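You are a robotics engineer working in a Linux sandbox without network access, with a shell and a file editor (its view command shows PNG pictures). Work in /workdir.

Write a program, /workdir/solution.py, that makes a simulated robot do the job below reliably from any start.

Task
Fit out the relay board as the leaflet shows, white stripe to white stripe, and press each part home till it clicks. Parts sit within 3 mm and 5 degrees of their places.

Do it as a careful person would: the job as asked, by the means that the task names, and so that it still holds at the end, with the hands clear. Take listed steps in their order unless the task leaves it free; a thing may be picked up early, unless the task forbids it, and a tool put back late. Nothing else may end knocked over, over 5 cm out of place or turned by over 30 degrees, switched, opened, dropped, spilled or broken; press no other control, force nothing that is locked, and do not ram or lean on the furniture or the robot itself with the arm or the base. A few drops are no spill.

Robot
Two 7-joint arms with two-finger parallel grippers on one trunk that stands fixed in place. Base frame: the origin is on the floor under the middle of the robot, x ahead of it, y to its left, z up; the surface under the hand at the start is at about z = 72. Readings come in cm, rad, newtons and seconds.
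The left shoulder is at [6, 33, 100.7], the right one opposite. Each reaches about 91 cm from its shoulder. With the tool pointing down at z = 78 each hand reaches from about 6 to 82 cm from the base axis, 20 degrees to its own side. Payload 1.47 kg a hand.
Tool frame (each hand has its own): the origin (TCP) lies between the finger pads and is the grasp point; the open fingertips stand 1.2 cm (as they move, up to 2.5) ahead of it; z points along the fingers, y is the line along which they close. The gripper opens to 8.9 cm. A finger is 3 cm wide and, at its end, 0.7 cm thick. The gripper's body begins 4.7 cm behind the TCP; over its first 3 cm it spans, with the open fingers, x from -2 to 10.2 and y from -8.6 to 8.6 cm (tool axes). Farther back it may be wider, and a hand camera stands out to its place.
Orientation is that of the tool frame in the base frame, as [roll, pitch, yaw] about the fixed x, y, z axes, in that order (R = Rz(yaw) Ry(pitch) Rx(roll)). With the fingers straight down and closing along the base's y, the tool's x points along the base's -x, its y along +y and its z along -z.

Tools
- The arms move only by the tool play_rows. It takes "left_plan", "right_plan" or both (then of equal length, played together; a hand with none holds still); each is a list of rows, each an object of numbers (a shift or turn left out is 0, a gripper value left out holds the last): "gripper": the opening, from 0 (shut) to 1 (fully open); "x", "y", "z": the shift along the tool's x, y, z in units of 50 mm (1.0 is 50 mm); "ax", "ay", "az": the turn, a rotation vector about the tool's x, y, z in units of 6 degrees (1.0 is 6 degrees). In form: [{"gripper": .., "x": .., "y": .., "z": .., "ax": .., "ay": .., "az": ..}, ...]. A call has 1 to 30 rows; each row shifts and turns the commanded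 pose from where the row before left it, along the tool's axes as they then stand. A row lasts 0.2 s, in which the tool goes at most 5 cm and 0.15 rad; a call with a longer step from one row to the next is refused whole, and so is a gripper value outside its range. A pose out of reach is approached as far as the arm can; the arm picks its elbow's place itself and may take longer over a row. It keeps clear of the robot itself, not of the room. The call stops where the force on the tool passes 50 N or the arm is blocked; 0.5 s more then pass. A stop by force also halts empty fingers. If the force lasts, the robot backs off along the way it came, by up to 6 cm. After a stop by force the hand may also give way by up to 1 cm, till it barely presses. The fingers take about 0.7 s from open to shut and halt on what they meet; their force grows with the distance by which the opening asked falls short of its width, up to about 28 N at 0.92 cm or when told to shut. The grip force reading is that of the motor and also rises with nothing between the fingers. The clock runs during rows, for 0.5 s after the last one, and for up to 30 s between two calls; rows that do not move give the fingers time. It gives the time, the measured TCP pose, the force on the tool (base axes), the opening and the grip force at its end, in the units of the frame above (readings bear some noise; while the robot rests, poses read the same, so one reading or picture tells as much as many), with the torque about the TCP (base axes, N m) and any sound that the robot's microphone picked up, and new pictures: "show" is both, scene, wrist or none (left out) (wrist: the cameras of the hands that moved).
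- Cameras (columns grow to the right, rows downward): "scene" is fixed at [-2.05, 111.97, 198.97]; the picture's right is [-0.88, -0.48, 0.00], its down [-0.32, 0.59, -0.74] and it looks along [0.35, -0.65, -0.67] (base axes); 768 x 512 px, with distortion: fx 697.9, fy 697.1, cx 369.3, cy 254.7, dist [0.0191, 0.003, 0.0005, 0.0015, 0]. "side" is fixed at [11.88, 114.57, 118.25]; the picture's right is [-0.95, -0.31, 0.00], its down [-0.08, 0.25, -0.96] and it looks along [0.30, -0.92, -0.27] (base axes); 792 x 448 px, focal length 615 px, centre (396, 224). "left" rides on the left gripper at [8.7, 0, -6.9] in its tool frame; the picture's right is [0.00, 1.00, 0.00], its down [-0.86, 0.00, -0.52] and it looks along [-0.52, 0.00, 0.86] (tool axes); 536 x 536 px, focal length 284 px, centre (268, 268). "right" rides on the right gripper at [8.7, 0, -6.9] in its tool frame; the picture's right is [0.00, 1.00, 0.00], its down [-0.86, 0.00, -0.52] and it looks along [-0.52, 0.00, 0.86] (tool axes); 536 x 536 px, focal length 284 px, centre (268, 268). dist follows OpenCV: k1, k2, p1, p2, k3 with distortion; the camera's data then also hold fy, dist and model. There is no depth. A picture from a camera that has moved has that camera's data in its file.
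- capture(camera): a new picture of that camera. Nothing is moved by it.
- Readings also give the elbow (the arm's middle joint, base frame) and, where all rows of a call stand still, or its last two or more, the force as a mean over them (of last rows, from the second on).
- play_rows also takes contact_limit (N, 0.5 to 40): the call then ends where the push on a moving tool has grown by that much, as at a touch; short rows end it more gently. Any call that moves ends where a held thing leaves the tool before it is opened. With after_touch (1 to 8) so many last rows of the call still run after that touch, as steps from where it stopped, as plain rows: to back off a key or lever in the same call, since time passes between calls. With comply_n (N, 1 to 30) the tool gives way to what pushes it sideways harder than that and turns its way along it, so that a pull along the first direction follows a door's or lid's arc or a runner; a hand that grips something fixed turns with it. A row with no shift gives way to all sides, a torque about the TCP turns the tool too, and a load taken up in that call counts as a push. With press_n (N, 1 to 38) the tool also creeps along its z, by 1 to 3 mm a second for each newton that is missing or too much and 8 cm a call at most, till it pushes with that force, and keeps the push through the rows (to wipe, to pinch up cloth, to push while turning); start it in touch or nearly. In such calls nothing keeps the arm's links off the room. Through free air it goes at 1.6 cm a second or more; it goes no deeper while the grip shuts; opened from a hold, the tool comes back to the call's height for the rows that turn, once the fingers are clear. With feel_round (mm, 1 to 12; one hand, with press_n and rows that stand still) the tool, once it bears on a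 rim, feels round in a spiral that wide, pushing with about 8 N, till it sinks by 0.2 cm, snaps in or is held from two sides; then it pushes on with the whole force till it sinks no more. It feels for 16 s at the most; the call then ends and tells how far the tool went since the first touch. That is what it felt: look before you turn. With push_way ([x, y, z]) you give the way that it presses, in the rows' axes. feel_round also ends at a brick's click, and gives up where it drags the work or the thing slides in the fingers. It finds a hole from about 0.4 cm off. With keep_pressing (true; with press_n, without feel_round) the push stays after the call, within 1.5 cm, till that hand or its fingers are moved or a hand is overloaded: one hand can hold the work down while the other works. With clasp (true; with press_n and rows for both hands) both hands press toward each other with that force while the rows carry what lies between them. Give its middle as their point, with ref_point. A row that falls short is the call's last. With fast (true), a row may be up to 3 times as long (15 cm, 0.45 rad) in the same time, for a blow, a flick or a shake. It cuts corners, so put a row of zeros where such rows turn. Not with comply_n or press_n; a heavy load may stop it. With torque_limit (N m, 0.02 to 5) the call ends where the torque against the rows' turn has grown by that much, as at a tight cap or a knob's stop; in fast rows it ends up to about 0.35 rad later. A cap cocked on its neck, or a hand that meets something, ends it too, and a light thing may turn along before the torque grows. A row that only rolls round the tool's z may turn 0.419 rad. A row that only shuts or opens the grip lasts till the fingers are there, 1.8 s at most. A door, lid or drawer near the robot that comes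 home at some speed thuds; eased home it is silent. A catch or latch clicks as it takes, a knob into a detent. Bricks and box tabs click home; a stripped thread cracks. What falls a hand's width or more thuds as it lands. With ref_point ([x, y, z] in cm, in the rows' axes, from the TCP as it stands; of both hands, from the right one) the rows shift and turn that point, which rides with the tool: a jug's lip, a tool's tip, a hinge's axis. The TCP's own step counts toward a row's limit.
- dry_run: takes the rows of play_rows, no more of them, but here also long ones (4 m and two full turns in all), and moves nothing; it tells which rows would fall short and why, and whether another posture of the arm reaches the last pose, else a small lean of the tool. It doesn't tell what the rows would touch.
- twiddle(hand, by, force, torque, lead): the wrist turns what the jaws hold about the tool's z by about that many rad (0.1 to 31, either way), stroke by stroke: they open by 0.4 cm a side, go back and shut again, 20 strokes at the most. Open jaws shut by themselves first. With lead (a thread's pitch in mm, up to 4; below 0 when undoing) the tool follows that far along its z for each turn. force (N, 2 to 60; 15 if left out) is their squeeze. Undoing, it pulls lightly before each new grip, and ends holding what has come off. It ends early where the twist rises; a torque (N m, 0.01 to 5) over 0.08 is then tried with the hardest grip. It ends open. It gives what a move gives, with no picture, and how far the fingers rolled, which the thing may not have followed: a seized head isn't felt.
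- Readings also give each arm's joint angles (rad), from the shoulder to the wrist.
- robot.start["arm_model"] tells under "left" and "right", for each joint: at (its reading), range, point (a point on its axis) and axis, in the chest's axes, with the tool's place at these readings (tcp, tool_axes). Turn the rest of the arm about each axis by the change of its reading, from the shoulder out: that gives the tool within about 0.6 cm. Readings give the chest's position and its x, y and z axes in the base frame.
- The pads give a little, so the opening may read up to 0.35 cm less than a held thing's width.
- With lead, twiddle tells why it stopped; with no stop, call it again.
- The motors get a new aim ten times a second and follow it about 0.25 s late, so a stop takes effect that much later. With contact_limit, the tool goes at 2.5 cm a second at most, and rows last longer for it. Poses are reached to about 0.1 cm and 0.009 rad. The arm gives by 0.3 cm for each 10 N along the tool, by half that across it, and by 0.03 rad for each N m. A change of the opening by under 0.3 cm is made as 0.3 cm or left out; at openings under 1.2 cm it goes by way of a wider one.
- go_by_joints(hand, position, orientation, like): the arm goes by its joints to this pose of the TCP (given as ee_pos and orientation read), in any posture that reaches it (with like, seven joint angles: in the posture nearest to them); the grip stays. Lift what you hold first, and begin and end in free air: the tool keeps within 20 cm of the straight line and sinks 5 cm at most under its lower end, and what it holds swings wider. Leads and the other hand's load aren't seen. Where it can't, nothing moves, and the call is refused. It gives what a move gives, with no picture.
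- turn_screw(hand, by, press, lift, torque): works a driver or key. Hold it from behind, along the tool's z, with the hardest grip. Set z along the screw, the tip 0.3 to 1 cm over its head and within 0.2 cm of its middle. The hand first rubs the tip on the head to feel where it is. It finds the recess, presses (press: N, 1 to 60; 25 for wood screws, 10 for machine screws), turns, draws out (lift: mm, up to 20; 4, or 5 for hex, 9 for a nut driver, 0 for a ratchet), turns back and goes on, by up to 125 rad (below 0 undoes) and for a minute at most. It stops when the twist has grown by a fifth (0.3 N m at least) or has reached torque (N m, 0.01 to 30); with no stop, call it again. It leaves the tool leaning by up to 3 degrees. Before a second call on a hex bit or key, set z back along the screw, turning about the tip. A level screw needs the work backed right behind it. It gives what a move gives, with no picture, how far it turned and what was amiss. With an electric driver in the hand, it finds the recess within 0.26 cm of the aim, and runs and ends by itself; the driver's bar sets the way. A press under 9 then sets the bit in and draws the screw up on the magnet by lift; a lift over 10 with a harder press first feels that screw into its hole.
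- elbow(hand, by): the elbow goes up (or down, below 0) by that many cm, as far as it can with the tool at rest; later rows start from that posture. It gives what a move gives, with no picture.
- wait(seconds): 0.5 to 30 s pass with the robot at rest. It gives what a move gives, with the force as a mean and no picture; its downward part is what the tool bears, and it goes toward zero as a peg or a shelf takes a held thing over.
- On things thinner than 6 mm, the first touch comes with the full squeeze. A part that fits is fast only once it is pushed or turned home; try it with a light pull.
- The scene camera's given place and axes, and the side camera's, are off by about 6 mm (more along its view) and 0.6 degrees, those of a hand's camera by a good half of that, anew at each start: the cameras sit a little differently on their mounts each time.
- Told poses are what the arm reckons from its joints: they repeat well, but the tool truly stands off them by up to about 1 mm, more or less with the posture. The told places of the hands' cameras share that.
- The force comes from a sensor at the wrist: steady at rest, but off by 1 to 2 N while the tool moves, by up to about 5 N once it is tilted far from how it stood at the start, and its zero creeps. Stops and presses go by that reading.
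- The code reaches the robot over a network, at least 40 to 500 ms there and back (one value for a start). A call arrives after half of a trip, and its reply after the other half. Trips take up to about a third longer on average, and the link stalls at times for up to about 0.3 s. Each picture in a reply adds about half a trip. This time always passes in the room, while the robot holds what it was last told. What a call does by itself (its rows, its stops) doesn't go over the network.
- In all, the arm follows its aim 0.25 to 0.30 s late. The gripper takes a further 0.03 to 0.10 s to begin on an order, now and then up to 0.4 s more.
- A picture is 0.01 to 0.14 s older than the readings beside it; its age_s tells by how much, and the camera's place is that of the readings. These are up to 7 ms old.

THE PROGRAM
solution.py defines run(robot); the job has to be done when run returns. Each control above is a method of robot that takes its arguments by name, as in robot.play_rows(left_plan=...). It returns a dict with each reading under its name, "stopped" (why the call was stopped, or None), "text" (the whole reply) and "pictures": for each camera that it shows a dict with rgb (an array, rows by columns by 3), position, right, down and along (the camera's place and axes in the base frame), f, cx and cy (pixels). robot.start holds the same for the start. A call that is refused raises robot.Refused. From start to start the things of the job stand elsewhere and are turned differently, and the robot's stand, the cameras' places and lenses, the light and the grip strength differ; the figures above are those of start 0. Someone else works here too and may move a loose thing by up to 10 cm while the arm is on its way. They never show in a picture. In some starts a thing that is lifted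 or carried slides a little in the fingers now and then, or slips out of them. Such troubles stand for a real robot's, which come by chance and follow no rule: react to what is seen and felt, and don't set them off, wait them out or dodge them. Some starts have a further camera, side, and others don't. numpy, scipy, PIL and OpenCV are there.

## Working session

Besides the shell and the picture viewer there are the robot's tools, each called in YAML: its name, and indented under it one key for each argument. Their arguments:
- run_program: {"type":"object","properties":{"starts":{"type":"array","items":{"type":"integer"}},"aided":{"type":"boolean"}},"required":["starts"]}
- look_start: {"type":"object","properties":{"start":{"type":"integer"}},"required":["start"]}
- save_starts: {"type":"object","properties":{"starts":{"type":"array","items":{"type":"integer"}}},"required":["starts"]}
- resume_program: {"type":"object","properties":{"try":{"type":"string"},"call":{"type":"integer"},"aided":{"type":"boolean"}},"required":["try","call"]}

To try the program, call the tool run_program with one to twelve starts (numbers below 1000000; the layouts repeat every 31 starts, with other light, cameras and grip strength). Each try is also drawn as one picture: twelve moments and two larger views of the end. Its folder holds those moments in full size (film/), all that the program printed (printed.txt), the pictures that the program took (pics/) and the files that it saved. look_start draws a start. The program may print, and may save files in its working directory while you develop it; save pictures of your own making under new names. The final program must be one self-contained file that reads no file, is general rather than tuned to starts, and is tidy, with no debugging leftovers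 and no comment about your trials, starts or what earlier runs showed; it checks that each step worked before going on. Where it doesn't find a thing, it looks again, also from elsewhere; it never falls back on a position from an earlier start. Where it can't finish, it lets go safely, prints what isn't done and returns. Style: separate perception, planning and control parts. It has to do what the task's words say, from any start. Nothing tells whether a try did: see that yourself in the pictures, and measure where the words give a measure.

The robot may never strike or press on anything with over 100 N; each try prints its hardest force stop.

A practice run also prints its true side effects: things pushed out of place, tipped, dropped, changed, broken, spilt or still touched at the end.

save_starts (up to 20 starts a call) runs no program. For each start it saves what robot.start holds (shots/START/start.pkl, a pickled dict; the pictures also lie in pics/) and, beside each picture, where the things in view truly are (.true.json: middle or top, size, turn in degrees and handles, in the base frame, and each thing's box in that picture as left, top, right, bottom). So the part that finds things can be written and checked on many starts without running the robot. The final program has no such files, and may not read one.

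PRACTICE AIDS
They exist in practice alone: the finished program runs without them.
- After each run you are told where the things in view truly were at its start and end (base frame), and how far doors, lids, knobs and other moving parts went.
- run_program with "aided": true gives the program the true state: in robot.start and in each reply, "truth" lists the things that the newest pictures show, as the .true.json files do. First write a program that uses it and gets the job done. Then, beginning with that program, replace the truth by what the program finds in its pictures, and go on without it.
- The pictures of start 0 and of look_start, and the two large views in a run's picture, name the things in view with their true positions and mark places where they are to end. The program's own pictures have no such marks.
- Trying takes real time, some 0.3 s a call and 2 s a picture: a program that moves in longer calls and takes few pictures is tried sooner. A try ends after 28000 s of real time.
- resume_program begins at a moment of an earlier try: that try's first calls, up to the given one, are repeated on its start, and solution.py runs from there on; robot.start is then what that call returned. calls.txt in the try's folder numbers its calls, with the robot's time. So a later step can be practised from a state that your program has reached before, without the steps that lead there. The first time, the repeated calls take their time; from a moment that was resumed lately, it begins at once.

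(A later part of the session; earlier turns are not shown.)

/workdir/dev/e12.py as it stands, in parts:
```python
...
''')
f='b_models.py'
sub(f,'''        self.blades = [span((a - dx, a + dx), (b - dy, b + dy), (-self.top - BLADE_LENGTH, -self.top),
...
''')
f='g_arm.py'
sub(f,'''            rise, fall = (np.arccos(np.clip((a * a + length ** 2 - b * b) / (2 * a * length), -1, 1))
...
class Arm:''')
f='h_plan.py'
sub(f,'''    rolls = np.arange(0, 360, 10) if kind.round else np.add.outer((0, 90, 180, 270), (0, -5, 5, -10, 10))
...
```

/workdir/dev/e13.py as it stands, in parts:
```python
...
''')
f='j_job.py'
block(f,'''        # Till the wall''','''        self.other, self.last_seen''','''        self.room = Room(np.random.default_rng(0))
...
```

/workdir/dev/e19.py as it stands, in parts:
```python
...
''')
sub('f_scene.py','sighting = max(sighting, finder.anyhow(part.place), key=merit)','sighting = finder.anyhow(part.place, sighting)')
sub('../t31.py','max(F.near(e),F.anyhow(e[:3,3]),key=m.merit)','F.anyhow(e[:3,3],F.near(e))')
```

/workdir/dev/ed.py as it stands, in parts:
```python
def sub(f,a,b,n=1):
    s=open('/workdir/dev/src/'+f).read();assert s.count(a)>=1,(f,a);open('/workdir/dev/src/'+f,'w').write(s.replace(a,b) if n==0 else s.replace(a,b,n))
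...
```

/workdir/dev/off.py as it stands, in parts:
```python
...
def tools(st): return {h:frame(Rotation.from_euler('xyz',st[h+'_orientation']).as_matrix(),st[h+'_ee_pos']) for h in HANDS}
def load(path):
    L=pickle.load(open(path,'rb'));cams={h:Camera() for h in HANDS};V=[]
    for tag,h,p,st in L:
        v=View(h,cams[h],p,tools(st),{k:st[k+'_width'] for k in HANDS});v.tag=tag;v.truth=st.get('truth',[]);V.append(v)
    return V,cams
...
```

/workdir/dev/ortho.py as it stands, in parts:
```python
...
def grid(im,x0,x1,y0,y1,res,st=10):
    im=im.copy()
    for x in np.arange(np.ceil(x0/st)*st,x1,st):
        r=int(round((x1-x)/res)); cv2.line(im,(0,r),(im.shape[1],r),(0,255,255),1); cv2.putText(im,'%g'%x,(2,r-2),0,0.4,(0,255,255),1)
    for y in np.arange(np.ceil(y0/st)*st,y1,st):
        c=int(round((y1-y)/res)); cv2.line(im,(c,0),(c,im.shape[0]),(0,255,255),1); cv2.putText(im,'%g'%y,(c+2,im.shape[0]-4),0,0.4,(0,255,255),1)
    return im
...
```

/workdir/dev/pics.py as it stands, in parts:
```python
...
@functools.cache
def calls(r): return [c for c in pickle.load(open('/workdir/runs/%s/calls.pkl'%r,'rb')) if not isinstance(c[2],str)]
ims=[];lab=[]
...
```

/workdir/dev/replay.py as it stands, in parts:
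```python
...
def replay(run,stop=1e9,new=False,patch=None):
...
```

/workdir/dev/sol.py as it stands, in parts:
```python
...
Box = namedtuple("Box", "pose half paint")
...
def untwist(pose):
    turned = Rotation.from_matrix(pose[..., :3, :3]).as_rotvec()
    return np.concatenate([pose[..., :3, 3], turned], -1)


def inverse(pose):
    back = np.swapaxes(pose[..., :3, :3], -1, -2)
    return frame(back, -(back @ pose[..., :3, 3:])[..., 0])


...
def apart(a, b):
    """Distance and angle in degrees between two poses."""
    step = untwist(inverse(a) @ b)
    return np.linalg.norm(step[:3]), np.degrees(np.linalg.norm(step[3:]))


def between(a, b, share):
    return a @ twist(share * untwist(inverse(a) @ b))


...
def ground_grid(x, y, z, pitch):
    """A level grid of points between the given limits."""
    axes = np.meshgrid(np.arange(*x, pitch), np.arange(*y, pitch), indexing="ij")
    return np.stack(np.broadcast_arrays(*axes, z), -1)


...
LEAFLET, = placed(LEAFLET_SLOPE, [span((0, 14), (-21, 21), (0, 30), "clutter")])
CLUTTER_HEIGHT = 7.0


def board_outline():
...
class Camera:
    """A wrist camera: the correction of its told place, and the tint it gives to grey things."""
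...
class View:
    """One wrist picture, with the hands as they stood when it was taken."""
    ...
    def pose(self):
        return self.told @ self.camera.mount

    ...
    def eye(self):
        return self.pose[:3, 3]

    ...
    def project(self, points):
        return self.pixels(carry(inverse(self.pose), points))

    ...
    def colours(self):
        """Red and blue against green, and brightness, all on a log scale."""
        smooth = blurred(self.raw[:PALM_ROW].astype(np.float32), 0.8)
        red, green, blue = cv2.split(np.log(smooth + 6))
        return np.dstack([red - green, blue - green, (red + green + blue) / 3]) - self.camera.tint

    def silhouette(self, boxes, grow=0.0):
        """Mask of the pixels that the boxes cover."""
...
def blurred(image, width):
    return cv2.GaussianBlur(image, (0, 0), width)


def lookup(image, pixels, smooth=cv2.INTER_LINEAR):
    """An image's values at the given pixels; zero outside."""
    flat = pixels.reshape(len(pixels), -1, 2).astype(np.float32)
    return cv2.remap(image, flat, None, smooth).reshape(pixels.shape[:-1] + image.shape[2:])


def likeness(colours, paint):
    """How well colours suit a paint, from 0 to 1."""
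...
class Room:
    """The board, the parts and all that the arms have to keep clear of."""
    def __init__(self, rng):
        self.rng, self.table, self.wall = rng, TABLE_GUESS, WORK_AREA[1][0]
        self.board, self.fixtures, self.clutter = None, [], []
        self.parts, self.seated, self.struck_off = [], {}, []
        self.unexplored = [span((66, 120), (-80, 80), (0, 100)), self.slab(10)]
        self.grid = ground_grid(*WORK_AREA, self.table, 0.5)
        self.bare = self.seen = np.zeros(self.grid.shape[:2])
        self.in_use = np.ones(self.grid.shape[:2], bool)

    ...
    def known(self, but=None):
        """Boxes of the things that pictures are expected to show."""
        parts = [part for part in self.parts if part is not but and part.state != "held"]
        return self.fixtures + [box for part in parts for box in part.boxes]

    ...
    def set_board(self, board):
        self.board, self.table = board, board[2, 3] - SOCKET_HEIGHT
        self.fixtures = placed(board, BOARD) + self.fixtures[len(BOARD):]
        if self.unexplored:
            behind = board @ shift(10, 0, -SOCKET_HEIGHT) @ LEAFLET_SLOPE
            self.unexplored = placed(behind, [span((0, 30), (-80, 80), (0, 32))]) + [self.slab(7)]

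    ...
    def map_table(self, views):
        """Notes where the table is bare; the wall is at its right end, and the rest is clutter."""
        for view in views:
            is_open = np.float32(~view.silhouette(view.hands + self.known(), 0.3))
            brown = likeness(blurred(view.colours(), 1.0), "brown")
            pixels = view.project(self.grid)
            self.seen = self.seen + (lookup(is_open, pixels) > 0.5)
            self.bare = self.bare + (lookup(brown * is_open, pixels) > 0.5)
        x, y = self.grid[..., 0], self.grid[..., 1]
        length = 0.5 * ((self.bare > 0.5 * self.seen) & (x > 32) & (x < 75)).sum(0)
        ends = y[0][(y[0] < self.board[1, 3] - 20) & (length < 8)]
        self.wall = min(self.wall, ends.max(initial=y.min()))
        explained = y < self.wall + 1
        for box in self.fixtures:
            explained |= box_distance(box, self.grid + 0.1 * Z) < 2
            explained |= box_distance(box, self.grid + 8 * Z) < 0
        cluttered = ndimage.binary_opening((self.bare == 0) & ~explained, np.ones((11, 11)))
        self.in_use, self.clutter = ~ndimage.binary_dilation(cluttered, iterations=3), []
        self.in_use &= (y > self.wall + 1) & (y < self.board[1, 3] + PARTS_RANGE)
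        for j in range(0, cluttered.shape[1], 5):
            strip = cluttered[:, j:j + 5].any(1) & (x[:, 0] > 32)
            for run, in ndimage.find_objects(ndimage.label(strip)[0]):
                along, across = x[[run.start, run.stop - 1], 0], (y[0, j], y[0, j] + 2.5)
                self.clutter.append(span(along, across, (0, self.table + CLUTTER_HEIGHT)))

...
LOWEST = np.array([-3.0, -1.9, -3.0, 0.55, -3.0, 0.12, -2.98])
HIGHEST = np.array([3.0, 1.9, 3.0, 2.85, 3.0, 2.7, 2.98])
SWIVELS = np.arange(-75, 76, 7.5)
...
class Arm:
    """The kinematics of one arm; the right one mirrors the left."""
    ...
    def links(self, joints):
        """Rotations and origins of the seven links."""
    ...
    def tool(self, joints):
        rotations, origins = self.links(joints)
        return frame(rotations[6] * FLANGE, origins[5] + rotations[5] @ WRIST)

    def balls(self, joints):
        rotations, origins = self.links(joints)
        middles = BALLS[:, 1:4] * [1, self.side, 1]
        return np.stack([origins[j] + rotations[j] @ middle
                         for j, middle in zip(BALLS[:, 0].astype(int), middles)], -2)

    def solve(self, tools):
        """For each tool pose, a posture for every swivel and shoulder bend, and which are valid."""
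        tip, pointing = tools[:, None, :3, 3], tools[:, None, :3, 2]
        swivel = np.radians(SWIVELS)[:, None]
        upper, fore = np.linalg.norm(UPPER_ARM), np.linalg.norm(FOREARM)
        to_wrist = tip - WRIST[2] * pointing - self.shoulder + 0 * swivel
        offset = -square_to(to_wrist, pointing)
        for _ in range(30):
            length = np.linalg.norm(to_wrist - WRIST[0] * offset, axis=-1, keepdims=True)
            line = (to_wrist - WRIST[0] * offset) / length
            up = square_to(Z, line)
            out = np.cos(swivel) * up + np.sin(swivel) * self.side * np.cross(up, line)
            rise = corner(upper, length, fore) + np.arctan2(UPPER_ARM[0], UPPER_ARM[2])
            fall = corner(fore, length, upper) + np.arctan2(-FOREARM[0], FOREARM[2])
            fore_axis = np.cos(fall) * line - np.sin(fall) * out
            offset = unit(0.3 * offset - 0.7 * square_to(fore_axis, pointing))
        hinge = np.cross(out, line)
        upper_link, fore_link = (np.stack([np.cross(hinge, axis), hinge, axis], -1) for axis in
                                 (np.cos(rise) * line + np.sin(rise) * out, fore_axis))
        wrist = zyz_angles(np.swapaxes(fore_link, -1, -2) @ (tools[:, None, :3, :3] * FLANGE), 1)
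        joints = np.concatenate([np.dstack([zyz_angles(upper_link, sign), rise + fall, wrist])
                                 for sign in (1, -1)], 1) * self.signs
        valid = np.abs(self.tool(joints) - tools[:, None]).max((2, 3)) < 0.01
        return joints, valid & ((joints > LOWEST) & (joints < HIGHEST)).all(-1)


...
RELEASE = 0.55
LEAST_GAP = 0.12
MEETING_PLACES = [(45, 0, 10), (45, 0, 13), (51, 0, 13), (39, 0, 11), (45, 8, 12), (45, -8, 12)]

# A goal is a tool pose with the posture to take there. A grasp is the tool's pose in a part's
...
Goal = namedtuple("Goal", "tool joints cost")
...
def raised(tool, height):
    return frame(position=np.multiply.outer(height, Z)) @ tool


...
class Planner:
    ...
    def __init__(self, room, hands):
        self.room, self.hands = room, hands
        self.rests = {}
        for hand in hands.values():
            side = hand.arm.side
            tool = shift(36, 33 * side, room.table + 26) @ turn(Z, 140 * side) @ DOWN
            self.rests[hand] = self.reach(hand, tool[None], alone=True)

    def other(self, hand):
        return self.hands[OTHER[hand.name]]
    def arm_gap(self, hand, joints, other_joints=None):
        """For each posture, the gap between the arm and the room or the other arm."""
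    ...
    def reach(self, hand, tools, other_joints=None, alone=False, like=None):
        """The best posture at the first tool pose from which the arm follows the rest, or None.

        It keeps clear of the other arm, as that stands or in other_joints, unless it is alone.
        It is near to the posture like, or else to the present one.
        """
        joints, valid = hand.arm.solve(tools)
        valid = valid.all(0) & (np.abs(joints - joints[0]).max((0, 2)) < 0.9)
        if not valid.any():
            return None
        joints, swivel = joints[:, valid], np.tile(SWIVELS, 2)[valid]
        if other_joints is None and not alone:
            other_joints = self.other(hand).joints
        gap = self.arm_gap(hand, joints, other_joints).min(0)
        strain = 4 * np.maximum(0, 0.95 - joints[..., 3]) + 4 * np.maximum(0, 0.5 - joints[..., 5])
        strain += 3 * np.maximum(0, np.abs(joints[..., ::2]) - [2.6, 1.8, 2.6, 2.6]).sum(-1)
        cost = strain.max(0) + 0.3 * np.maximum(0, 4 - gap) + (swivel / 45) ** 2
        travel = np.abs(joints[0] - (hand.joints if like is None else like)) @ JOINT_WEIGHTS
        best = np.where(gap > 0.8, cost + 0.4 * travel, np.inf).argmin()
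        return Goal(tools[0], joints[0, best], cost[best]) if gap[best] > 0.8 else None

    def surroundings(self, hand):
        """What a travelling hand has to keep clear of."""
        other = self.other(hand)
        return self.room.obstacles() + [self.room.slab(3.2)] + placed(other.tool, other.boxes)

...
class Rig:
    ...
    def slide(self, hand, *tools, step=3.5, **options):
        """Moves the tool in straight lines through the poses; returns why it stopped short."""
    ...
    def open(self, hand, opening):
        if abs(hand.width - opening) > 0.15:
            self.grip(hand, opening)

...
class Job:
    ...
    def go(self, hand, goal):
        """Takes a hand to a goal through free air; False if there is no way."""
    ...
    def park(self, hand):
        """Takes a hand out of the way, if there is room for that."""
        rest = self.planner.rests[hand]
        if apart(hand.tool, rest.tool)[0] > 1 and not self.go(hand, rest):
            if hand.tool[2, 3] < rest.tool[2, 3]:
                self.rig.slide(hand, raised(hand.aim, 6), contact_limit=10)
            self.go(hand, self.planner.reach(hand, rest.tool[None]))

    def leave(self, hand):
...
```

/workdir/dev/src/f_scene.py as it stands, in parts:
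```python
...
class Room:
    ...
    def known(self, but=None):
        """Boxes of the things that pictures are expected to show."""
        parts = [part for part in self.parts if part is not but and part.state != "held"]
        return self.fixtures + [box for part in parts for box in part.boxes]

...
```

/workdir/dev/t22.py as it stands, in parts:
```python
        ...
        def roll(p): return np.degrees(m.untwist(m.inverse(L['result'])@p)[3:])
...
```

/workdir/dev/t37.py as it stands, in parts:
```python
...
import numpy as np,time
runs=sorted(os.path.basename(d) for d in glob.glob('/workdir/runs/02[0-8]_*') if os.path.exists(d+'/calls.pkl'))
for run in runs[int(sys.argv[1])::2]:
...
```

```bash
cd /workdir/dev; cat > t40.py <<'E'
import pickle,glob,sys,numpy as np,sol as m
np.set_printoptions(precision=2,suppress=True,linewidth=200)
def calls(d):
    C=[c for c in pickle.load(open(d,'rb')) if not isinstance(c[2],str)]
    for i,c in enumerate(C):
        if 'right_elbow' not in c[2]: C[i]=(c[0],c[1],C[i-1][2])
    return C
def follow(arm,q,goal,n=8):
    t0=arm.tool(q)
    for s in np.linspace(0,1,n+1)[1:].repeat(2):
        t=arm.tool(q);J=m.untwist(m.inverse(t)@arm.tool(q+1e-4*np.eye(7))).T/1e-4
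        q=q+np.linalg.pinv(J)@m.untwist(m.inverse(t)@m.between(t0,goal,s))
    return q
rows=[]
for d in sorted(glob.glob('../runs/02[2-8]_*/calls.pkl')):
    C=calls(d);run=d[8:-10]
    for h,side in (('left',1),('right',-1)):
        arm=m.Arm(side,C[0][2]['chest position'])
        for i,(n,k,r) in enumerate(C):
            if h+'_plan' in k:
                a,b=np.array(C[i-1][2][h+'_joint angles']),np.array(r[h+'_joint angles'])
                dist=m.apart(arm.tool(a),arm.tool(b))[0]
                if dist<1: continue
                p=follow(arm,a,arm.tool(b),4)
                out=lambda q: -side*0+side*arm.balls(q)[5,1]
                rows.append((run,h,i,dist,max(a[3],b[3]),min(a[5],b[5]),out(b)-out(a),out(b)-out(p),a,b,p))
pickle.dump(rows,open('/tmp/drift.pkl','wb'))
A=np.array([r[3:8] for r in rows])
for lo,hi in ((0,1),(1,2),(2,2.4),(2.4,2.55),(2.55,2.65),(2.65,2.72),(2.72,2.78),(2.78,3)):
    s=(A[:,1]>lo)&(A[:,1]<=hi)
    if s.any(): print(lo,hi,s.sum(),'drift out',np.percentile(A[s,3],[0,50,100]),'vs min-norm',np.percentile(A[s,4],[0,5,50,95,100]))
for r in sorted(rows,key=lambda r:-abs(r[7]))[:25]: print(*r[:3],np.array(r[3:8]),*r[8:])
E
timeout 570 python t40.py
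```

```text
0 1 146 drift out [-1.29 -0.01  0.65] vs min-norm [-0.4  -0.03  0.    0.03  0.05]
1 2 1792 drift out [-3.18  0.11  2.75] vs min-norm [-0.4  -0.07  0.01  0.1   0.38]
2 2.4 1229 drift out [-4.84  0.48  6.55] vs min-norm [-0.68 -0.41  0.01  0.09  0.46]
2.4 2.55 175 drift out [-9.35  0.19  5.35] vs min-norm [-2.54 -0.48  0.    0.38  3.02]
2.55 2.65 11 drift out [-5.22 -3.19  3.14] vs min-norm [-8.02 -4.31 -0.31  0.34  0.5 ]
2.65 2.72 3 drift out [-3.7  -0.55  3.87] vs min-norm [0.13 0.13 0.14 0.55 0.59]
2.78 3 9 drift out [-5.38  2.25 12.54] vs min-norm [-1.12 -0.82  0.04  1.31  1.61]
022_start33 left 151 [ 6.22  2.55  0.67 -5.22 -8.02] [-0.68 -0.34  1.21  2.55  1.56  0.67 -0.15] [-1.24 -0.4   1.83  2.44  1.82  0.68 -0.32] [-2.33 -0.13  2.98  2.42  1.74  0.36 -0.42]
027_start6213 right 49 [ 5.52  2.54  0.59 -9.35  3.02] [-0.95  0.3   1.02  2.52 -0.65  0.59  2.52] [-1.2  -0.08  1.34  2.54 -0.    0.66  2.04] [-1.19 -0.19  1.34  2.54  0.17  0.65  1.9 ]
028_start6230 left 149 [ 6.02  2.55  0.61 -3.89 -2.54] [-0.69 -0.35  1.23  2.55  1.56  0.67 -0.15] [-1.27 -0.35  1.88  2.42  1.73  0.61 -0.26] [-1.42 -0.25  2.05  2.42  1.69  0.51 -0.28]
026_start31016 right 295 [ 5.87  2.84  0.26 12.54  1.61] [-0.81 -0.42  1.08  2.79  0.63  0.63  1.76] [-1.26  0.07  1.34  2.84 -0.19  0.26  2.33] [-1.5   0.02  1.63  2.85  0.01  0.24  2.19]
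028_start6216 right 402 [ 5.97  2.85  0.24  7.02 -1.12] [-0.83 -0.42  1.07  2.79  0.65  0.64  1.72] [-1.54 -0.09  1.77  2.85  0.3   0.24  1.98] [-1.52 -0.05  1.72  2.85  0.19  0.23  2.06]
026_start31016 right 297 [1.48 2.84 0.26 2.25 0.87] [-1.25  0.07  1.33  2.84 -0.19  0.26  2.33] [-1.8   0.15  1.84  2.83 -0.34  0.34  2.43] [-1.87  0.12  1.94  2.83 -0.26  0.33  2.37]
022_start44 right 49 [ 5.56  2.53  0.59 -8.62  0.8 ] [-0.93  0.29  1.01  2.52 -0.64  0.59  2.52] [-1.18 -0.07  1.33  2.53 -0.04  0.67  2.08] [-1.23 -0.09  1.38  2.54  0.01  0.66  2.05]
024_start4070 left 146 [ 5.98  2.49  0.41 -0.41 -0.73] [-0.07  0.07  0.1   2.49 -0.01  0.57 -1.19] [ 0.04  0.25  0.    2.48  0.01  0.41 -1.21] [-0.06  0.25  0.09  2.48 -0.05  0.41 -1.17]
028_start6219 right 44 [ 6.03  2.5   0.41 -0.65 -0.69] [-0.03  0.07  0.12  2.48  0.    0.6  -2.6 ] [ 0.08  0.24  0.02  2.5  -0.01  0.41 -2.59] [-0.01  0.25  0.1   2.5  -0.06  0.41 -2.55]
028_start6202 right 443 [ 6.02  2.4   0.8  -2.7  -0.68] [0.18 0.08 0.12 2.4  1.28 0.86 1.41] [0.35 0.24 0.07 2.33 1.46 0.8  1.02] [0.23 0.24 0.19 2.33 1.44 0.77 1.02]
025_start3114 left 121 [ 5.77  2.46  0.43 -0.46  0.68] [ 0.24  0.1  -0.09  2.44  0.04  0.61  1.09] [0.15 0.26 0.   2.46 0.01 0.43 1.13] [ 0.24  0.26 -0.08  2.46  0.06  0.43  1.09]
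022_start43 right 236 [ 6.14  2.39  0.76 -2.64 -0.68] [0.24 0.06 0.12 2.39 1.19 0.79 2.57] [0.39 0.22 0.05 2.35 1.5  0.76 2.32] [0.27 0.23 0.17 2.35 1.48 0.73 2.32]
026_start31020 right 260 [6.14 2.42 0.59 0.75 0.67] [-0.02  0.12 -0.11  2.38  0.04  0.78  1.72] [-0.11  0.26 -0.02  2.42  0.03  0.59  1.73] [-0.02  0.26 -0.1   2.42  0.07  0.59  1.7 ]
024_start8074 left 151 [ 6.03  2.46  0.42 -0.45  0.66] [ 0.24  0.09 -0.09  2.45  0.01  0.6   1.13] [ 0.15  0.26  0.    2.46 -0.    0.42  1.14] [ 0.23  0.26 -0.08  2.46  0.05  0.42  1.11]
022_start43 right 303 [ 6.15  2.39  0.72 -2.94 -0.65] [0.25 0.05 0.11 2.39 1.18 0.79 2.59] [0.42 0.22 0.04 2.33 1.38 0.72 2.43] [0.29 0.22 0.17 2.33 1.36 0.7  2.43]
022_start31 right 129 [ 5.97  2.39  0.72 -2.8  -0.65] [0.23 0.06 0.13 2.39 1.19 0.79 1.  ] [0.4  0.22 0.06 2.33 1.39 0.72 0.86] [0.28 0.22 0.19 2.33 1.38 0.7  0.86]
027_start6202 right 587 [ 6.03  2.39  0.71 -2.88 -0.64] [0.24 0.05 0.12 2.39 1.17 0.79 1.75] [0.42 0.21 0.05 2.33 1.36 0.71 1.6 ] [0.29 0.21 0.18 2.33 1.35 0.69 1.6 ]
025_start3111 right 151 [ 5.98  2.39  0.74 -2.63 -0.63] [0.23 0.05 0.13 2.39 1.18 0.79 1.01] [0.38 0.22 0.06 2.33 1.41 0.74 0.83] [0.27 0.22 0.18 2.34 1.4  0.72 0.83]
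028_start6219 right 151 [ 5.77  2.39  0.71 -2.75 -0.6 ] [0.23 0.05 0.13 2.39 1.18 0.78 1.02] [0.4  0.21 0.06 2.33 1.33 0.71 0.91] [0.28 0.21 0.18 2.33 1.32 0.69 0.92]
022_start31 left 187 [ 5.92  2.58  0.8  -3.45 -0.6 ] [-0.83 -0.43  1.29  2.58  1.71  0.84 -0.27] [-1.25 -0.44  1.8   2.46  1.89  0.8  -0.38] [-1.27 -0.42  1.82  2.46  1.89  0.78 -0.39]
025_start3111 left 141 [ 6.01  2.69  0.41 -3.7   0.59] [ 1.48 -0.38 -1.3   2.68 -0.61  0.67 -1.66] [ 2.15 -0.27 -2.01  2.69 -0.64  0.41 -1.64] [ 2.18 -0.25 -2.04  2.7  -0.6   0.4  -1.67]
026_start31019 right 296 [ 5.93  2.39  0.73 -2.82 -0.59] [0.25 0.05 0.1  2.39 1.18 0.79 2.58] [0.41 0.21 0.04 2.33 1.37 0.73 2.42] [0.3  0.21 0.16 2.33 1.35 0.71 2.42]
028_start6230 left 383 [ 5.92  2.39  0.7  -3.01 -0.59] [0.25 0.06 0.11 2.39 1.19 0.79 2.58] [0.43 0.21 0.05 2.31 1.28 0.7  2.55] [0.31 0.21 0.17 2.31 1.26 0.68 2.55]
026_start31020 left 86 [ 6.01  2.52  0.95 -6.61 -0.58] [ 1.98  0.26 -1.65  2.52  1.62  0.95 -0.82] [ 1.69  0.44 -1.25  2.42  1.81  0.99 -0.67] [ 1.67  0.42 -1.23  2.42  1.8   0.97 -0.68]
027_start6209 right 327 [ 5.97  2.39  0.7  -2.92 -0.58] [0.25 0.06 0.11 2.39 1.19 0.79 2.58] [0.42 0.21 0.05 2.33 1.36 0.7  2.48] [0.31 0.21 0.17 2.33 1.34 0.67 2.48]
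```

```bash
cd /workdir/dev; cat > t41.py <<'E'
import pickle,glob,sys,numpy as np,cv2,sol as m
np.set_printoptions(precision=2,suppress=True,linewidth=200)
def view(d):
    v=m.View.__new__(m.View);v.camera=m.Camera();v.camera.mount,v.camera.tint=d['mount'],d['tint']
    for k in 'hand tool told focal centre size'.split(): setattr(v,k,d[k])
    v.raw=cv2.imdecode(d['raw'],1);v.hands=[m.Box(*b) for b in d['hands']];return v
if __name__=='__main__':
  for f in sorted(glob.glob('maps/*.pkl')):
    M=pickle.load(open(f,'rb'));grid=m.ground_grid(*m.WORK_AREA,72,0.5);x,y=grid[...,0],grid[...,1];out=[]
    true=round(M['board'][1,3])-48;seen=rise=0
    for n,l in enumerate(M['log']):
        for d in l['views']:
            v=view(d);is_open=np.float32(~v.silhouette(v.hands+[m.Box(*b) for b in l['known']],0.3));px=v.project(grid)
            s=m.lookup(is_open,px)>0.5;c=m.lookup(m.blurred(v.colours(),1.0),px)
            step=np.roll(c,2,1)-np.roll(c,-2,1);ok=np.roll(s,2,1)&np.roll(s,-2,1)
            seen=seen+ok;rise=rise+ok*((step[...,2]>0.3)&(step[...,1]-step[...,0]>0.08))
        if n in (0,6,11):
            L=0.5*((rise>0.5*seen)&(x>25)&(x<80)).sum(0)*(y[0]<M['board'][1,3]-20)
            e=y[0][L>0.6*L.max()].mean();rest=L[abs(y[0]-true)>3].max()
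            out.append('%5.1f L%3.0f other%3.0f'%(e-true,L.max(),rest))
    print('%-16s'%f[5:-4],' | '.join(out))
E
timeout 570 python t41.py
```

```text
020_start14        0.2 L 41 other  1 |   0.2 L 45 other  2 |   0.2 L 54 other  0
020_start16       -0.8 L 32 other  3 |  -0.8 L 32 other  0 |   0.2 L 54 other  0
020_start18        0.8 L 46 other  2 |   0.5 L 45 other  1 |   0.5 L 54 other  2
020_start19        0.2 L 42 other  0 |   0.2 L 45 other  2 |   0.2 L 54 other  0
020_start22        0.2 L 24 other  1 |   0.2 L 26 other  1 |   0.5 L 54 other  0
020_start4         0.2 L 36 other  1 |   0.2 L 42 other  4 |   0.2 L 54 other  2
021_start23        0.2 L 34 other  1 |   0.2 L 34 other  0 |   0.2 L 54 other  0
021_start24        0.8 L 37 other  0 |   0.8 L 36 other  1 |   0.8 L 54 other  0
021_start25        0.2 L 34 other  3 |   0.2 L 34 other  2 |   0.5 L 54 other  0
021_start26        0.2 L 48 other  0 |   0.2 L 48 other  0 |   0.2 L 54 other  0
021_start27        0.8 L 42 other  1 |   0.8 L 43 other  0 |   0.8 L 54 other  0
021_start28        0.8 L 41 other  0 |   0.8 L 40 other  0 |   0.8 L 54 other  0
021_start29        0.2 L 22 other  2 |   0.2 L 22 other  3 |   0.8 L 54 other  2
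021_start30        0.2 L 32 other  1 |   0.0 L 32 other  0 |   0.2 L 54 other  0
022_start31        0.8 L 46 other  0 |   0.5 L 46 other  2 |   0.5 L 54 other  0
022_start33        0.2 L 46 other  1 |   0.2 L 46 other  0 |   0.2 L 54 other  0
022_start38        0.2 L 33 other  0 |   0.2 L 42 other  0 |   0.2 L 54 other  0
022_start40        0.2 L 42 other  0 |   0.2 L 42 other  0 |   0.2 L 54 other  0
022_start43        1.2 L 48 other  0 |   1.0 L 52 other  0 |   1.0 L 54 other  0
022_start44        0.8 L 30 other  0 |   0.8 L 40 other  2 |   0.8 L 54 other  0
022_start46        0.8 L 42 other  0 |   0.2 L 42 other  1 |   0.5 L 54 other  0
022_start48        0.2 L 44 other  2 |   0.2 L 44 other  2 |   0.2 L 54 other  2
022_start51        1.2 L 41 other  1 |   1.0 L 51 other  1 |   1.0 L 54 other  0
023_start62        1.2 L 54 other  0 |   1.2 L 54 other  0 |   1.0 L 54 other  0
023_start63        1.2 L 42 other  0 |   0.8 L 42 other  1 |   0.8 L 54 other  0
023_start65        0.2 L 44 other  2 |   0.2 L 45 other  1 |   0.8 L 54 other  0
023_start66        0.8 L 48 other  1 |   0.8 L 48 other  4 |   0.5 L 54 other  0
023_start80        0.2 L 38 other  1 |   0.2 L 38 other  1 |   0.2 L 54 other  2
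023_start83        0.5 L 36 other  0 |   0.5 L 48 other  0 |   0.5 L 54 other  0
024_start1067      0.8 L 33 other  1 |   0.5 L 32 other  2 |   0.8 L 54 other  1
024_start2068      1.0 L 28 other  0 |   1.0 L 35 other  0 |   0.8 L 54 other  0
024_start3069      0.2 L 46 other  0 |   0.2 L 46 other  2 |   0.2 L 54 other  0
024_start4070      0.5 L 48 other  2 |   0.5 L 48 other  2 |   0.8 L 54 other  0
024_start5071      0.5 L 40 other  2 |   0.8 L 41 other  2 |   0.8 L 54 other  2
024_start6072      0.2 L 32 other  1 |   0.2 L 32 other  1 |   0.2 L 54 other  0
024_start7073      0.2 L 46 other  1 |   0.2 L 46 other  2 |   0.8 L 54 other  1
024_start8074     -0.5 L 28 other  2 |  -0.5 L 29 other  2 |   0.8 L 54 other  1
025_start3105      0.8 L 46 other  1 |   0.8 L 46 other  1 |   0.8 L 54 other  1
025_start3106      0.8 L 35 other  0 |   0.7 L 39 other  0 |   0.8 L 54 other  0
025_start3107      1.2 L 26 other  2 |   1.0 L 28 other  0 |   0.2 L 54 other  0
025_start3108      0.8 L 40 other  2 |   0.5 L 40 other  2 |   0.2 L 54 other  0
025_start3110      0.2 L 38 other  2 |   0.2 L 38 other  3 |   0.8 L 54 other  1
025_start3111      0.5 L 41 other  0 |   0.5 L 41 other  1 |   0.8 L 54 other  0
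025_start3112      0.8 L 37 other  0 |   0.8 L 37 other  0 |   0.2 L 54 other  0
025_start3114      1.2 L 40 other  0 |   0.8 L 38 other  2 |   0.5 L 54 other  0
026_start31007    -0.2 L 30 other  1 |   0.0 L 30 other  0 |   0.2 L 54 other  0
026_start31008     0.8 L 41 other  2 |   0.5 L 54 other  2 |   0.5 L 54 other  2
026_start31012     0.8 L 48 other  0 |   0.5 L 54 other  0 |   0.5 L 54 other  0
026_start31015     0.5 L 44 other  1 |   0.5 L 44 other  0 |   0.8 L 54 other  0
026_start31016     0.2 L 39 other  2 |   0.2 L 39 other  0 |   0.8 L 54 other  0
026_start31017     0.2 L 46 other  4 |   0.2 L 46 other  2 |   0.2 L 54 other  2
026_start31019     0.8 L 33 other  0 |   0.8 L 46 other  3 |   0.8 L 54 other  2
026_start31020     0.2 L 40 other  2 |   0.2 L 41 other  2 |   0.8 L 54 other  0
027_start6202      0.2 L 54 other  2 |   0.2 L 54 other  0 |   0.2 L 54 other  0
027_start6209      0.8 L 38 other  3 |   0.5 L 46 other  2 |   0.5 L 54 other  0
027_start6210     -0.8 L 22 other  2 |  -0.8 L 22 other  2 |   0.5 L 54 other  0
027_start6213      0.5 L 16 other  2 |   1.0 L 39 other  2 |   0.2 L 54 other  2
027_start6222      0.2 L 24 other  0 |   0.0 L 35 other  2 |   0.2 L 54 other  0
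027_start6224      0.2 L 46 other  2 |   0.2 L 46 other  1 |   0.2 L 54 other  1
028_start6202      0.2 L 54 other  2 |   0.2 L 54 other  0 |   0.2 L 54 other  1
028_start6205      0.8 L 40 other  2 |   0.8 L 40 other  2 |   0.8 L 54 other  1
028_start6216      0.2 L 33 other  4 |   0.2 L 34 other  0 |   0.2 L 54 other  0
028_start6219      1.2 L 54 other  3 |   1.0 L 54 other  3 |   0.8 L 54 other  2
028_start6227      0.2 L 46 other  0 |   0.2 L 46 other  0 |   0.2 L 54 other  0
028_start6230      0.8 L 40 other  0 |   0.8 L 40 other  0 |   0.2 L 54 other  0
```

```bash
cd /workdir/dev; cp -r src src_028; cat ed.py; cat > e20.py <<'E'
from ed import *
sub('g_arm.py','''    def solve(self, tools):
        """For each tool pose, a posture for every swivel and shoulder bend, and which are valid."""''','''    def follow(self, joints, tool):
        """The postures after a straight move of the tool, in which the joints turn the least."""
        for share in (1 / 5, 1 / 4, 1 / 3, 1 / 2, 1, 1):
            (rotations, origins), now = self.links(joints), self.tool(joints)
            axes = np.stack([self.signs[j] * rotations[j][..., 2 - j % 2] for j in range(7)], -2)
            levers = now[..., None, :3, 3] - np.stack(origins, -2)
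            effects = np.concatenate([np.cross(axes, levers), axes], -1)
            askew = np.cross(now[..., :3, :3], tool[:3, :3], axis=-2).sum(-1) / 2
            due = np.concatenate([tool[:3, 3] - now[..., :3, 3], askew], -1)
            joints = joints + share * (due[..., None] * np.linalg.pinv(effects)).sum(-2)
        return joints

    def holds(self, joints, tools):
        """Which postures are within the joints' ranges and put the tool at its pose."""
        there = np.abs(self.tool(joints) - tools).max((-2, -1)) < 0.01
        return there & ((joints > LOWEST) & (joints < HIGHEST)).all(-1)

    def solve(self, tools):
        """For each tool pose, a posture for every swivel and shoulder bend, and which are valid."""''')
sub('g_arm.py','''        valid = np.abs(self.tool(joints) - tools[:, None]).max((2, 3)) < 0.01
        return joints, valid & ((joints > LOWEST) & (joints < HIGHEST)).all(-1)''','''        return joints, self.holds(joints, tools[:, None])''')
sub('h_plan.py','''        joints, valid = hand.arm.solve(tools)
        valid = valid.all(0) & (np.abs(joints - joints[0]).max((0, 2)) < 0.9)
        if not valid.any():
            return None
        joints, swivel = joints[:, valid], np.tile(SWIVELS, 2)[valid]
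''','''        (joints,), (valid,) = hand.arm.solve(tools[:1])
        if not valid.any():
            return None
        joints, swivel = joints[valid], np.tile(SWIVELS, 2)[valid]
        joints = np.array([*itertools.accumulate(tools[1:], hand.arm.follow, initial=joints)])
        smooth = np.abs(joints - joints[0]).max((0, 2)) < 0.9
        valid = smooth & hand.arm.holds(joints, tools[:, None]).all(0)
''')
sub('h_plan.py','''        best = np.where(gap > 0.8, cost + 0.4 * travel, np.inf).argmin()
        return Goal(tools[0], joints[0, best], cost[best]) if gap[best] > 0.8 else None''','''        valid &= gap > LEAST_ARM_GAP
        best = np.where(valid, cost + 0.4 * travel, np.inf).argmin()
        return Goal(tools[0], joints[0, best], cost[best]) if valid[best] else None''')
sub('h_plan.py','''LEAST_GAP = 0.12
''','''LEAST_GAP = 0.12
LEAST_ARM_GAP = 0.8
''')
sub('h_plan.py','''self.reach(hand, tool[None], alone=True)

    def other''','''self.reach(hand, tool[None], alone=True, like=np.zeros(7))

    def other''')
sub('h_plan.py','''    def surroundings(self, hand):''','''    def can_slide(self, hand, tool):
        """Whether the arm keeps clear when the tool goes straight to a pose from where it is."""
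        joints = hand.arm.follow(hand.joints, tool)
        return self.arm_gap(hand, joints, self.other(hand).joints) > LEAST_ARM_GAP

    def surroundings(self, hand):''')
sub('j_job.py','''        rest = self.planner.rests[hand]
        if apart(hand.tool, rest.tool)[0] > 1 and not self.go(hand, rest):
            if hand.tool[2, 3] < rest.tool[2, 3]:
                self.rig.slide(hand, raised(hand.aim, 6), contact_limit=10)
''','''        rest = self.planner.rests[hand]
        if apart(hand.tool, rest.tool)[0] > 1 and not self.go(hand, rest):
            higher = raised(hand.aim, 6)
            if hand.tool[2, 3] < rest.tool[2, 3] and self.planner.can_slide(hand, higher):
                self.rig.slide(hand, higher, contact_limit=10)
''')
sub('f_scene.py','''        self.bare = self.seen = np.zeros(self.grid.shape[:2])''','''        self.bare = self.seen = self.wall_foot = np.zeros(self.grid.shape[:2])''')
sub('f_scene.py','''        """Notes where the table is bare; the wall is at its right end, and the rest is clutter."""
        for view in views:
            is_open = np.float32(~view.silhouette(view.hands + self.known(), 0.3))
            brown = likeness(blurred(view.colours(), 1.0), "brown")
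            pixels = view.project(self.grid)
            self.seen = self.seen + (lookup(is_open, pixels) > 0.5)
            self.bare = self.bare + (lookup(brown * is_open, pixels) > 0.5)
        x, y = self.grid[..., 0], self.grid[..., 1]
        length = 0.5 * ((self.bare > 0.5 * self.seen) & (x > 32) & (x < 75)).sum(0)
        ends = y[0][(y[0] < self.board[1, 3] - 20) & (length < 8)]
        self.wall = min(self.wall, ends.max(initial=y.min()))
        explained''','''        """Notes where the table is bare and where the paler wall begins; the rest is clutter."""
        for view in views:
            is_open = np.float32(~view.silhouette(view.hands + self.known(), 0.3))
            pixels = view.project(self.grid)
            seen, colours = lookup(is_open, pixels) > 0.5, lookup(blurred(view.colours(), 1), pixels)
            red, blue, bright = cv2.split(np.roll(colours, 2, 1) - np.roll(colours, -2, 1))
            paler = (bright > 0.3) & (blue - red > 0.08) & np.roll(seen, 2, 1) & np.roll(seen, -2, 1)
            self.seen, self.wall_foot = self.seen + seen, self.wall_foot + paler
            self.bare = self.bare + seen * (likeness(colours, "brown") > 0.5)
        x, y = self.grid[..., 0], self.grid[..., 1]
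        length = 0.5 * ((self.wall_foot > 0.5 * self.seen) & (y < self.board[1, 3] - 25)).sum(0)
        if length.max() > 10:
            self.wall = y[0][length > 0.6 * length.max()].mean() + WALL_MARGIN
        explained''')
sub('b_models.py','''CLUTTER_HEIGHT = 7.0
''','''CLUTTER_HEIGHT = 7.0
WALL_MARGIN = 0.5
''')
E
python e20.py; python build.py; awk 'length>100' sol.py; cat > t42.py <<'E'
from t41 import *
for f in sorted(glob.glob('maps/*.pkl')):
    M=pickle.load(open(f,'rb'));room=m.Room(None);out=[];true=round(M['board'][1,3])-48
    for l in M['log']:
        room.set_board(l['board']);room.fixtures=[m.Box(*b) for b in l['known']];room.map_table([view(d) for d in l['views']]);out.append(room.wall-true)
    print(f[5:-4],'%.1f %.1f %.1f'%(min(out),max(out),out[-1]),np.mean(room.bare!=M['bare']).round(3),end=' | ')
E
timeout 500 python t42.py
```

```text
def sub(f,a,b,n=1):
    s=open('/workdir/dev/src/'+f).read();assert s.count(a)>=1,(f,a);open('/workdir/dev/src/'+f,'w').write(s.replace(a,b) if n==0 else s.replace(a,b,n))
def block(f,a,b,new):
    s=open('/workdir/dev/src/'+f).read();i=s.index(a);j=s.index(b,i+1) if b else len(s);open('/workdir/dev/src/'+f,'w').write(s[:i]+new+s[j:])
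            seen, colours = lookup(is_open, pixels) > 0.5, lookup(blurred(view.colours(), 1), pixels)
            paler = (bright > 0.3) & (blue - red > 0.08) & np.roll(seen, 2, 1) & np.roll(seen, -2, 1)
020_start14 0.2 0.8 0.8 0.002 | 020_start16 -0.2 0.8 0.8 0.002 | 020_start18 0.8 1.2 1.0 0.002 | 020_start19 0.5 0.8 0.8 0.002 | 020_start22 0.2 1.0 0.8 0.003 | 020_start4 0.2 0.8 0.8 0.001 | 021_start23 0.2 0.8 0.8 0.002 | 021_start24 0.8 1.2 1.2 0.002 | 021_start25 0.2 1.0 1.0 0.001 | 021_start26 0.8 0.8 0.8 0.001 | 021_start27 1.0 1.8 1.2 0.002 | 021_start28 1.0 1.2 1.0 0.002 | 021_start29 0.5 1.2 1.2 0.001 | 021_start30 0.0 0.8 0.8 0.002 | 022_start31 0.8 1.2 1.0 0.002 | 022_start33 0.8 0.8 0.8 0.002 | 022_start38 0.8 0.8 0.8 0.002 | 022_start40 0.5 0.8 0.8 0.002 | 022_start43 1.0 1.8 1.5 0.002 | 022_start44 1.2 1.8 1.2 0.002 | 022_start46 1.0 1.2 1.0 0.001 | 022_start48 0.5 0.8 0.8 0.002 | 022_start51 1.2 1.8 1.2 0.002 | 023_start62 1.2 1.8 1.5 0.001 | 023_start63 1.2 1.8 1.2 0.003 | 023_start65 0.8 1.2 1.2 0.002 | 023_start66 1.0 1.5 1.0 0.002 | 023_start80 0.5 0.8 0.8 0.002 | 023_start83 0.8 1.2 0.8 0.002 | 024_start1067 1.0 1.2 1.0 0.002 | 024_start2068 1.2 2.0 1.2 0.002 | 024_start3069 0.8 0.8 0.8 0.002 | 024_start4070 0.5 1.2 1.0 0.002 | 024_start5071 1.0 1.2 1.2 0.002 | 024_start6072 0.5 0.8 0.8 0.002 | 024_start7073 0.8 1.0 1.0 0.002 | 024_start8074 0.0 1.2 1.2 0.002 | 025_start3105 0.8 1.2 1.0 0.002 | 025_start3106 1.2 2.0 1.2 0.002 | 025_start3107 0.8 1.8 0.8 0.002 | 025_start3108 0.5 1.2 0.8 0.003 | 025_start3110 0.2 1.0 1.0 0.002 | 025_start3111 0.8 1.0 1.0 0.001 | 025_start3112 0.8 1.2 0.8 0.002 | 025_start3114 0.8 1.8 0.8 0.002 | 026_start31007 0.2 0.8 0.8 0.002 | 026_start31008 0.5 1.2 1.0 0.002 | 026_start31012 1.0 1.2 1.0 0.002 | 026_start31015 1.0 1.2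 1.2 0.002 | 026_start31016 0.5 1.2 1.2 0.002 | 026_start31017 0.5 1.0 1.0 0.002 | 026_start31019 1.2 1.8 1.2 0.001 | 026_start31020 0.2 1.0 1.0 0.002 | 027_start6202 0.8 0.8 0.8 0.002 | 027_start6209 1.0 1.2 1.0 0.003 | 027_start6210 -0.2 1.0 1.0 0.002 | 027_start6213 0.8 1.5 0.8 0.002 | 027_start6222 0.0 0.8 0.8 0.002 | 027_start6224 0.8 0.8 0.8 0.002 | 028_start6202 0.8 0.8 0.8 0.002 | 028_start6205 0.8 1.2 1.0 0.001 | 028_start6216 0.2 0.8 0.8 0.003 | 028_start6219 1.2 1.8 1.2 0.003 | 028_start6227 0.5 0.8 0.8 0.002 | 028_start6230 0.8 1.2 0.8 0.002 | 
```

```bash
cd /workdir/dev; cat > e21.py <<'E'
from ed import *
sub('f_scene.py','''            seen, colours = lookup(is_open, pixels) > 0.5, lookup(blurred(view.colours(), 1), pixels)
            red, blue, bright = cv2.split(np.roll(colours, 2, 1) - np.roll(colours, -2, 1))
            paler = (bright > 0.3) & (blue - red > 0.08) & np.roll(seen, 2, 1) & np.roll(seen, -2, 1)
''','''            seen = lookup(is_open, pixels) > 0.5
            colours = lookup(blurred(view.colours(), 1.0), pixels)
            red, blue, bright = cv2.split(np.roll(colours, 2, 1) - np.roll(colours, -2, 1))
            paler = (bright > 0.3) & (blue - red > 0.08)
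            paler &= np.roll(seen, 2, 1) & np.roll(seen, -2, 1)
''')
E
python e21.py; python build.py; mkdir -p rooms; cat > t43.py <<'E'
from replay import *
import numpy as np,time
runs={}
for d in sorted(glob.glob('/workdir/runs/02[0-8]_*')):
    if os.path.exists(d+'/calls.pkl') and '6219' not in d and 'start22' not in d: runs[int(d.split('start')[1])%31]=os.path.basename(d)
for lay in range(int(sys.argv[1]),31,2):
    if os.path.exists('rooms/%02d.pkl'%lay): continue
    out={}
    def patch(m):
        f=m.Room.find_parts
        def g(self,views):
            f(self,views)
            out.update(run=runs[lay],board=self.board,fixtures=[tuple(b) for b in self.fixtures],clutter=[tuple(b) for b in self.clutter],wall=self.wall,bare=self.bare,seen=self.seen,parts=[(p.kind.name,p.pose) for p in self.parts]);raise Stop
        m.Room.find_parts=g
    replay(runs[lay],1000,patch=patch)
    st=pickle.load(open('/workdir/runs/%s/calls.pkl'%runs[lay],'rb'))[0][2];out['start']={k:v for k,v in st.items() if k!='pictures'}
    pickle.dump(out,open('rooms/%02d.pkl'%lay,'wb'));print(lay,len(out['parts']),end='; ',flush=True)
E
(timeout 570 python t43.py 0 > /tmp/w0.txt 2>&1 &); timeout 570 python t43.py 1 > /tmp/w1.txt 2>&1; sleep 3; cat /tmp/w0.txt /tmp/w1.txt; ls rooms | wc -l
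```

```text
0 7; 2 7; 4 7; 6 7; 8 7; 10 7; 12 7; 14 6; 16 7; 18 7; 20 7; 22 7; 24 7; 26 7; 28 7; 1 7; 3 7; 5 7; 7 7; 9 7; 11 7; 13 7; 15 7; 17 7; 19 7; 21 7; 23 7; 25 7; 27 7; 29 7; 30
```

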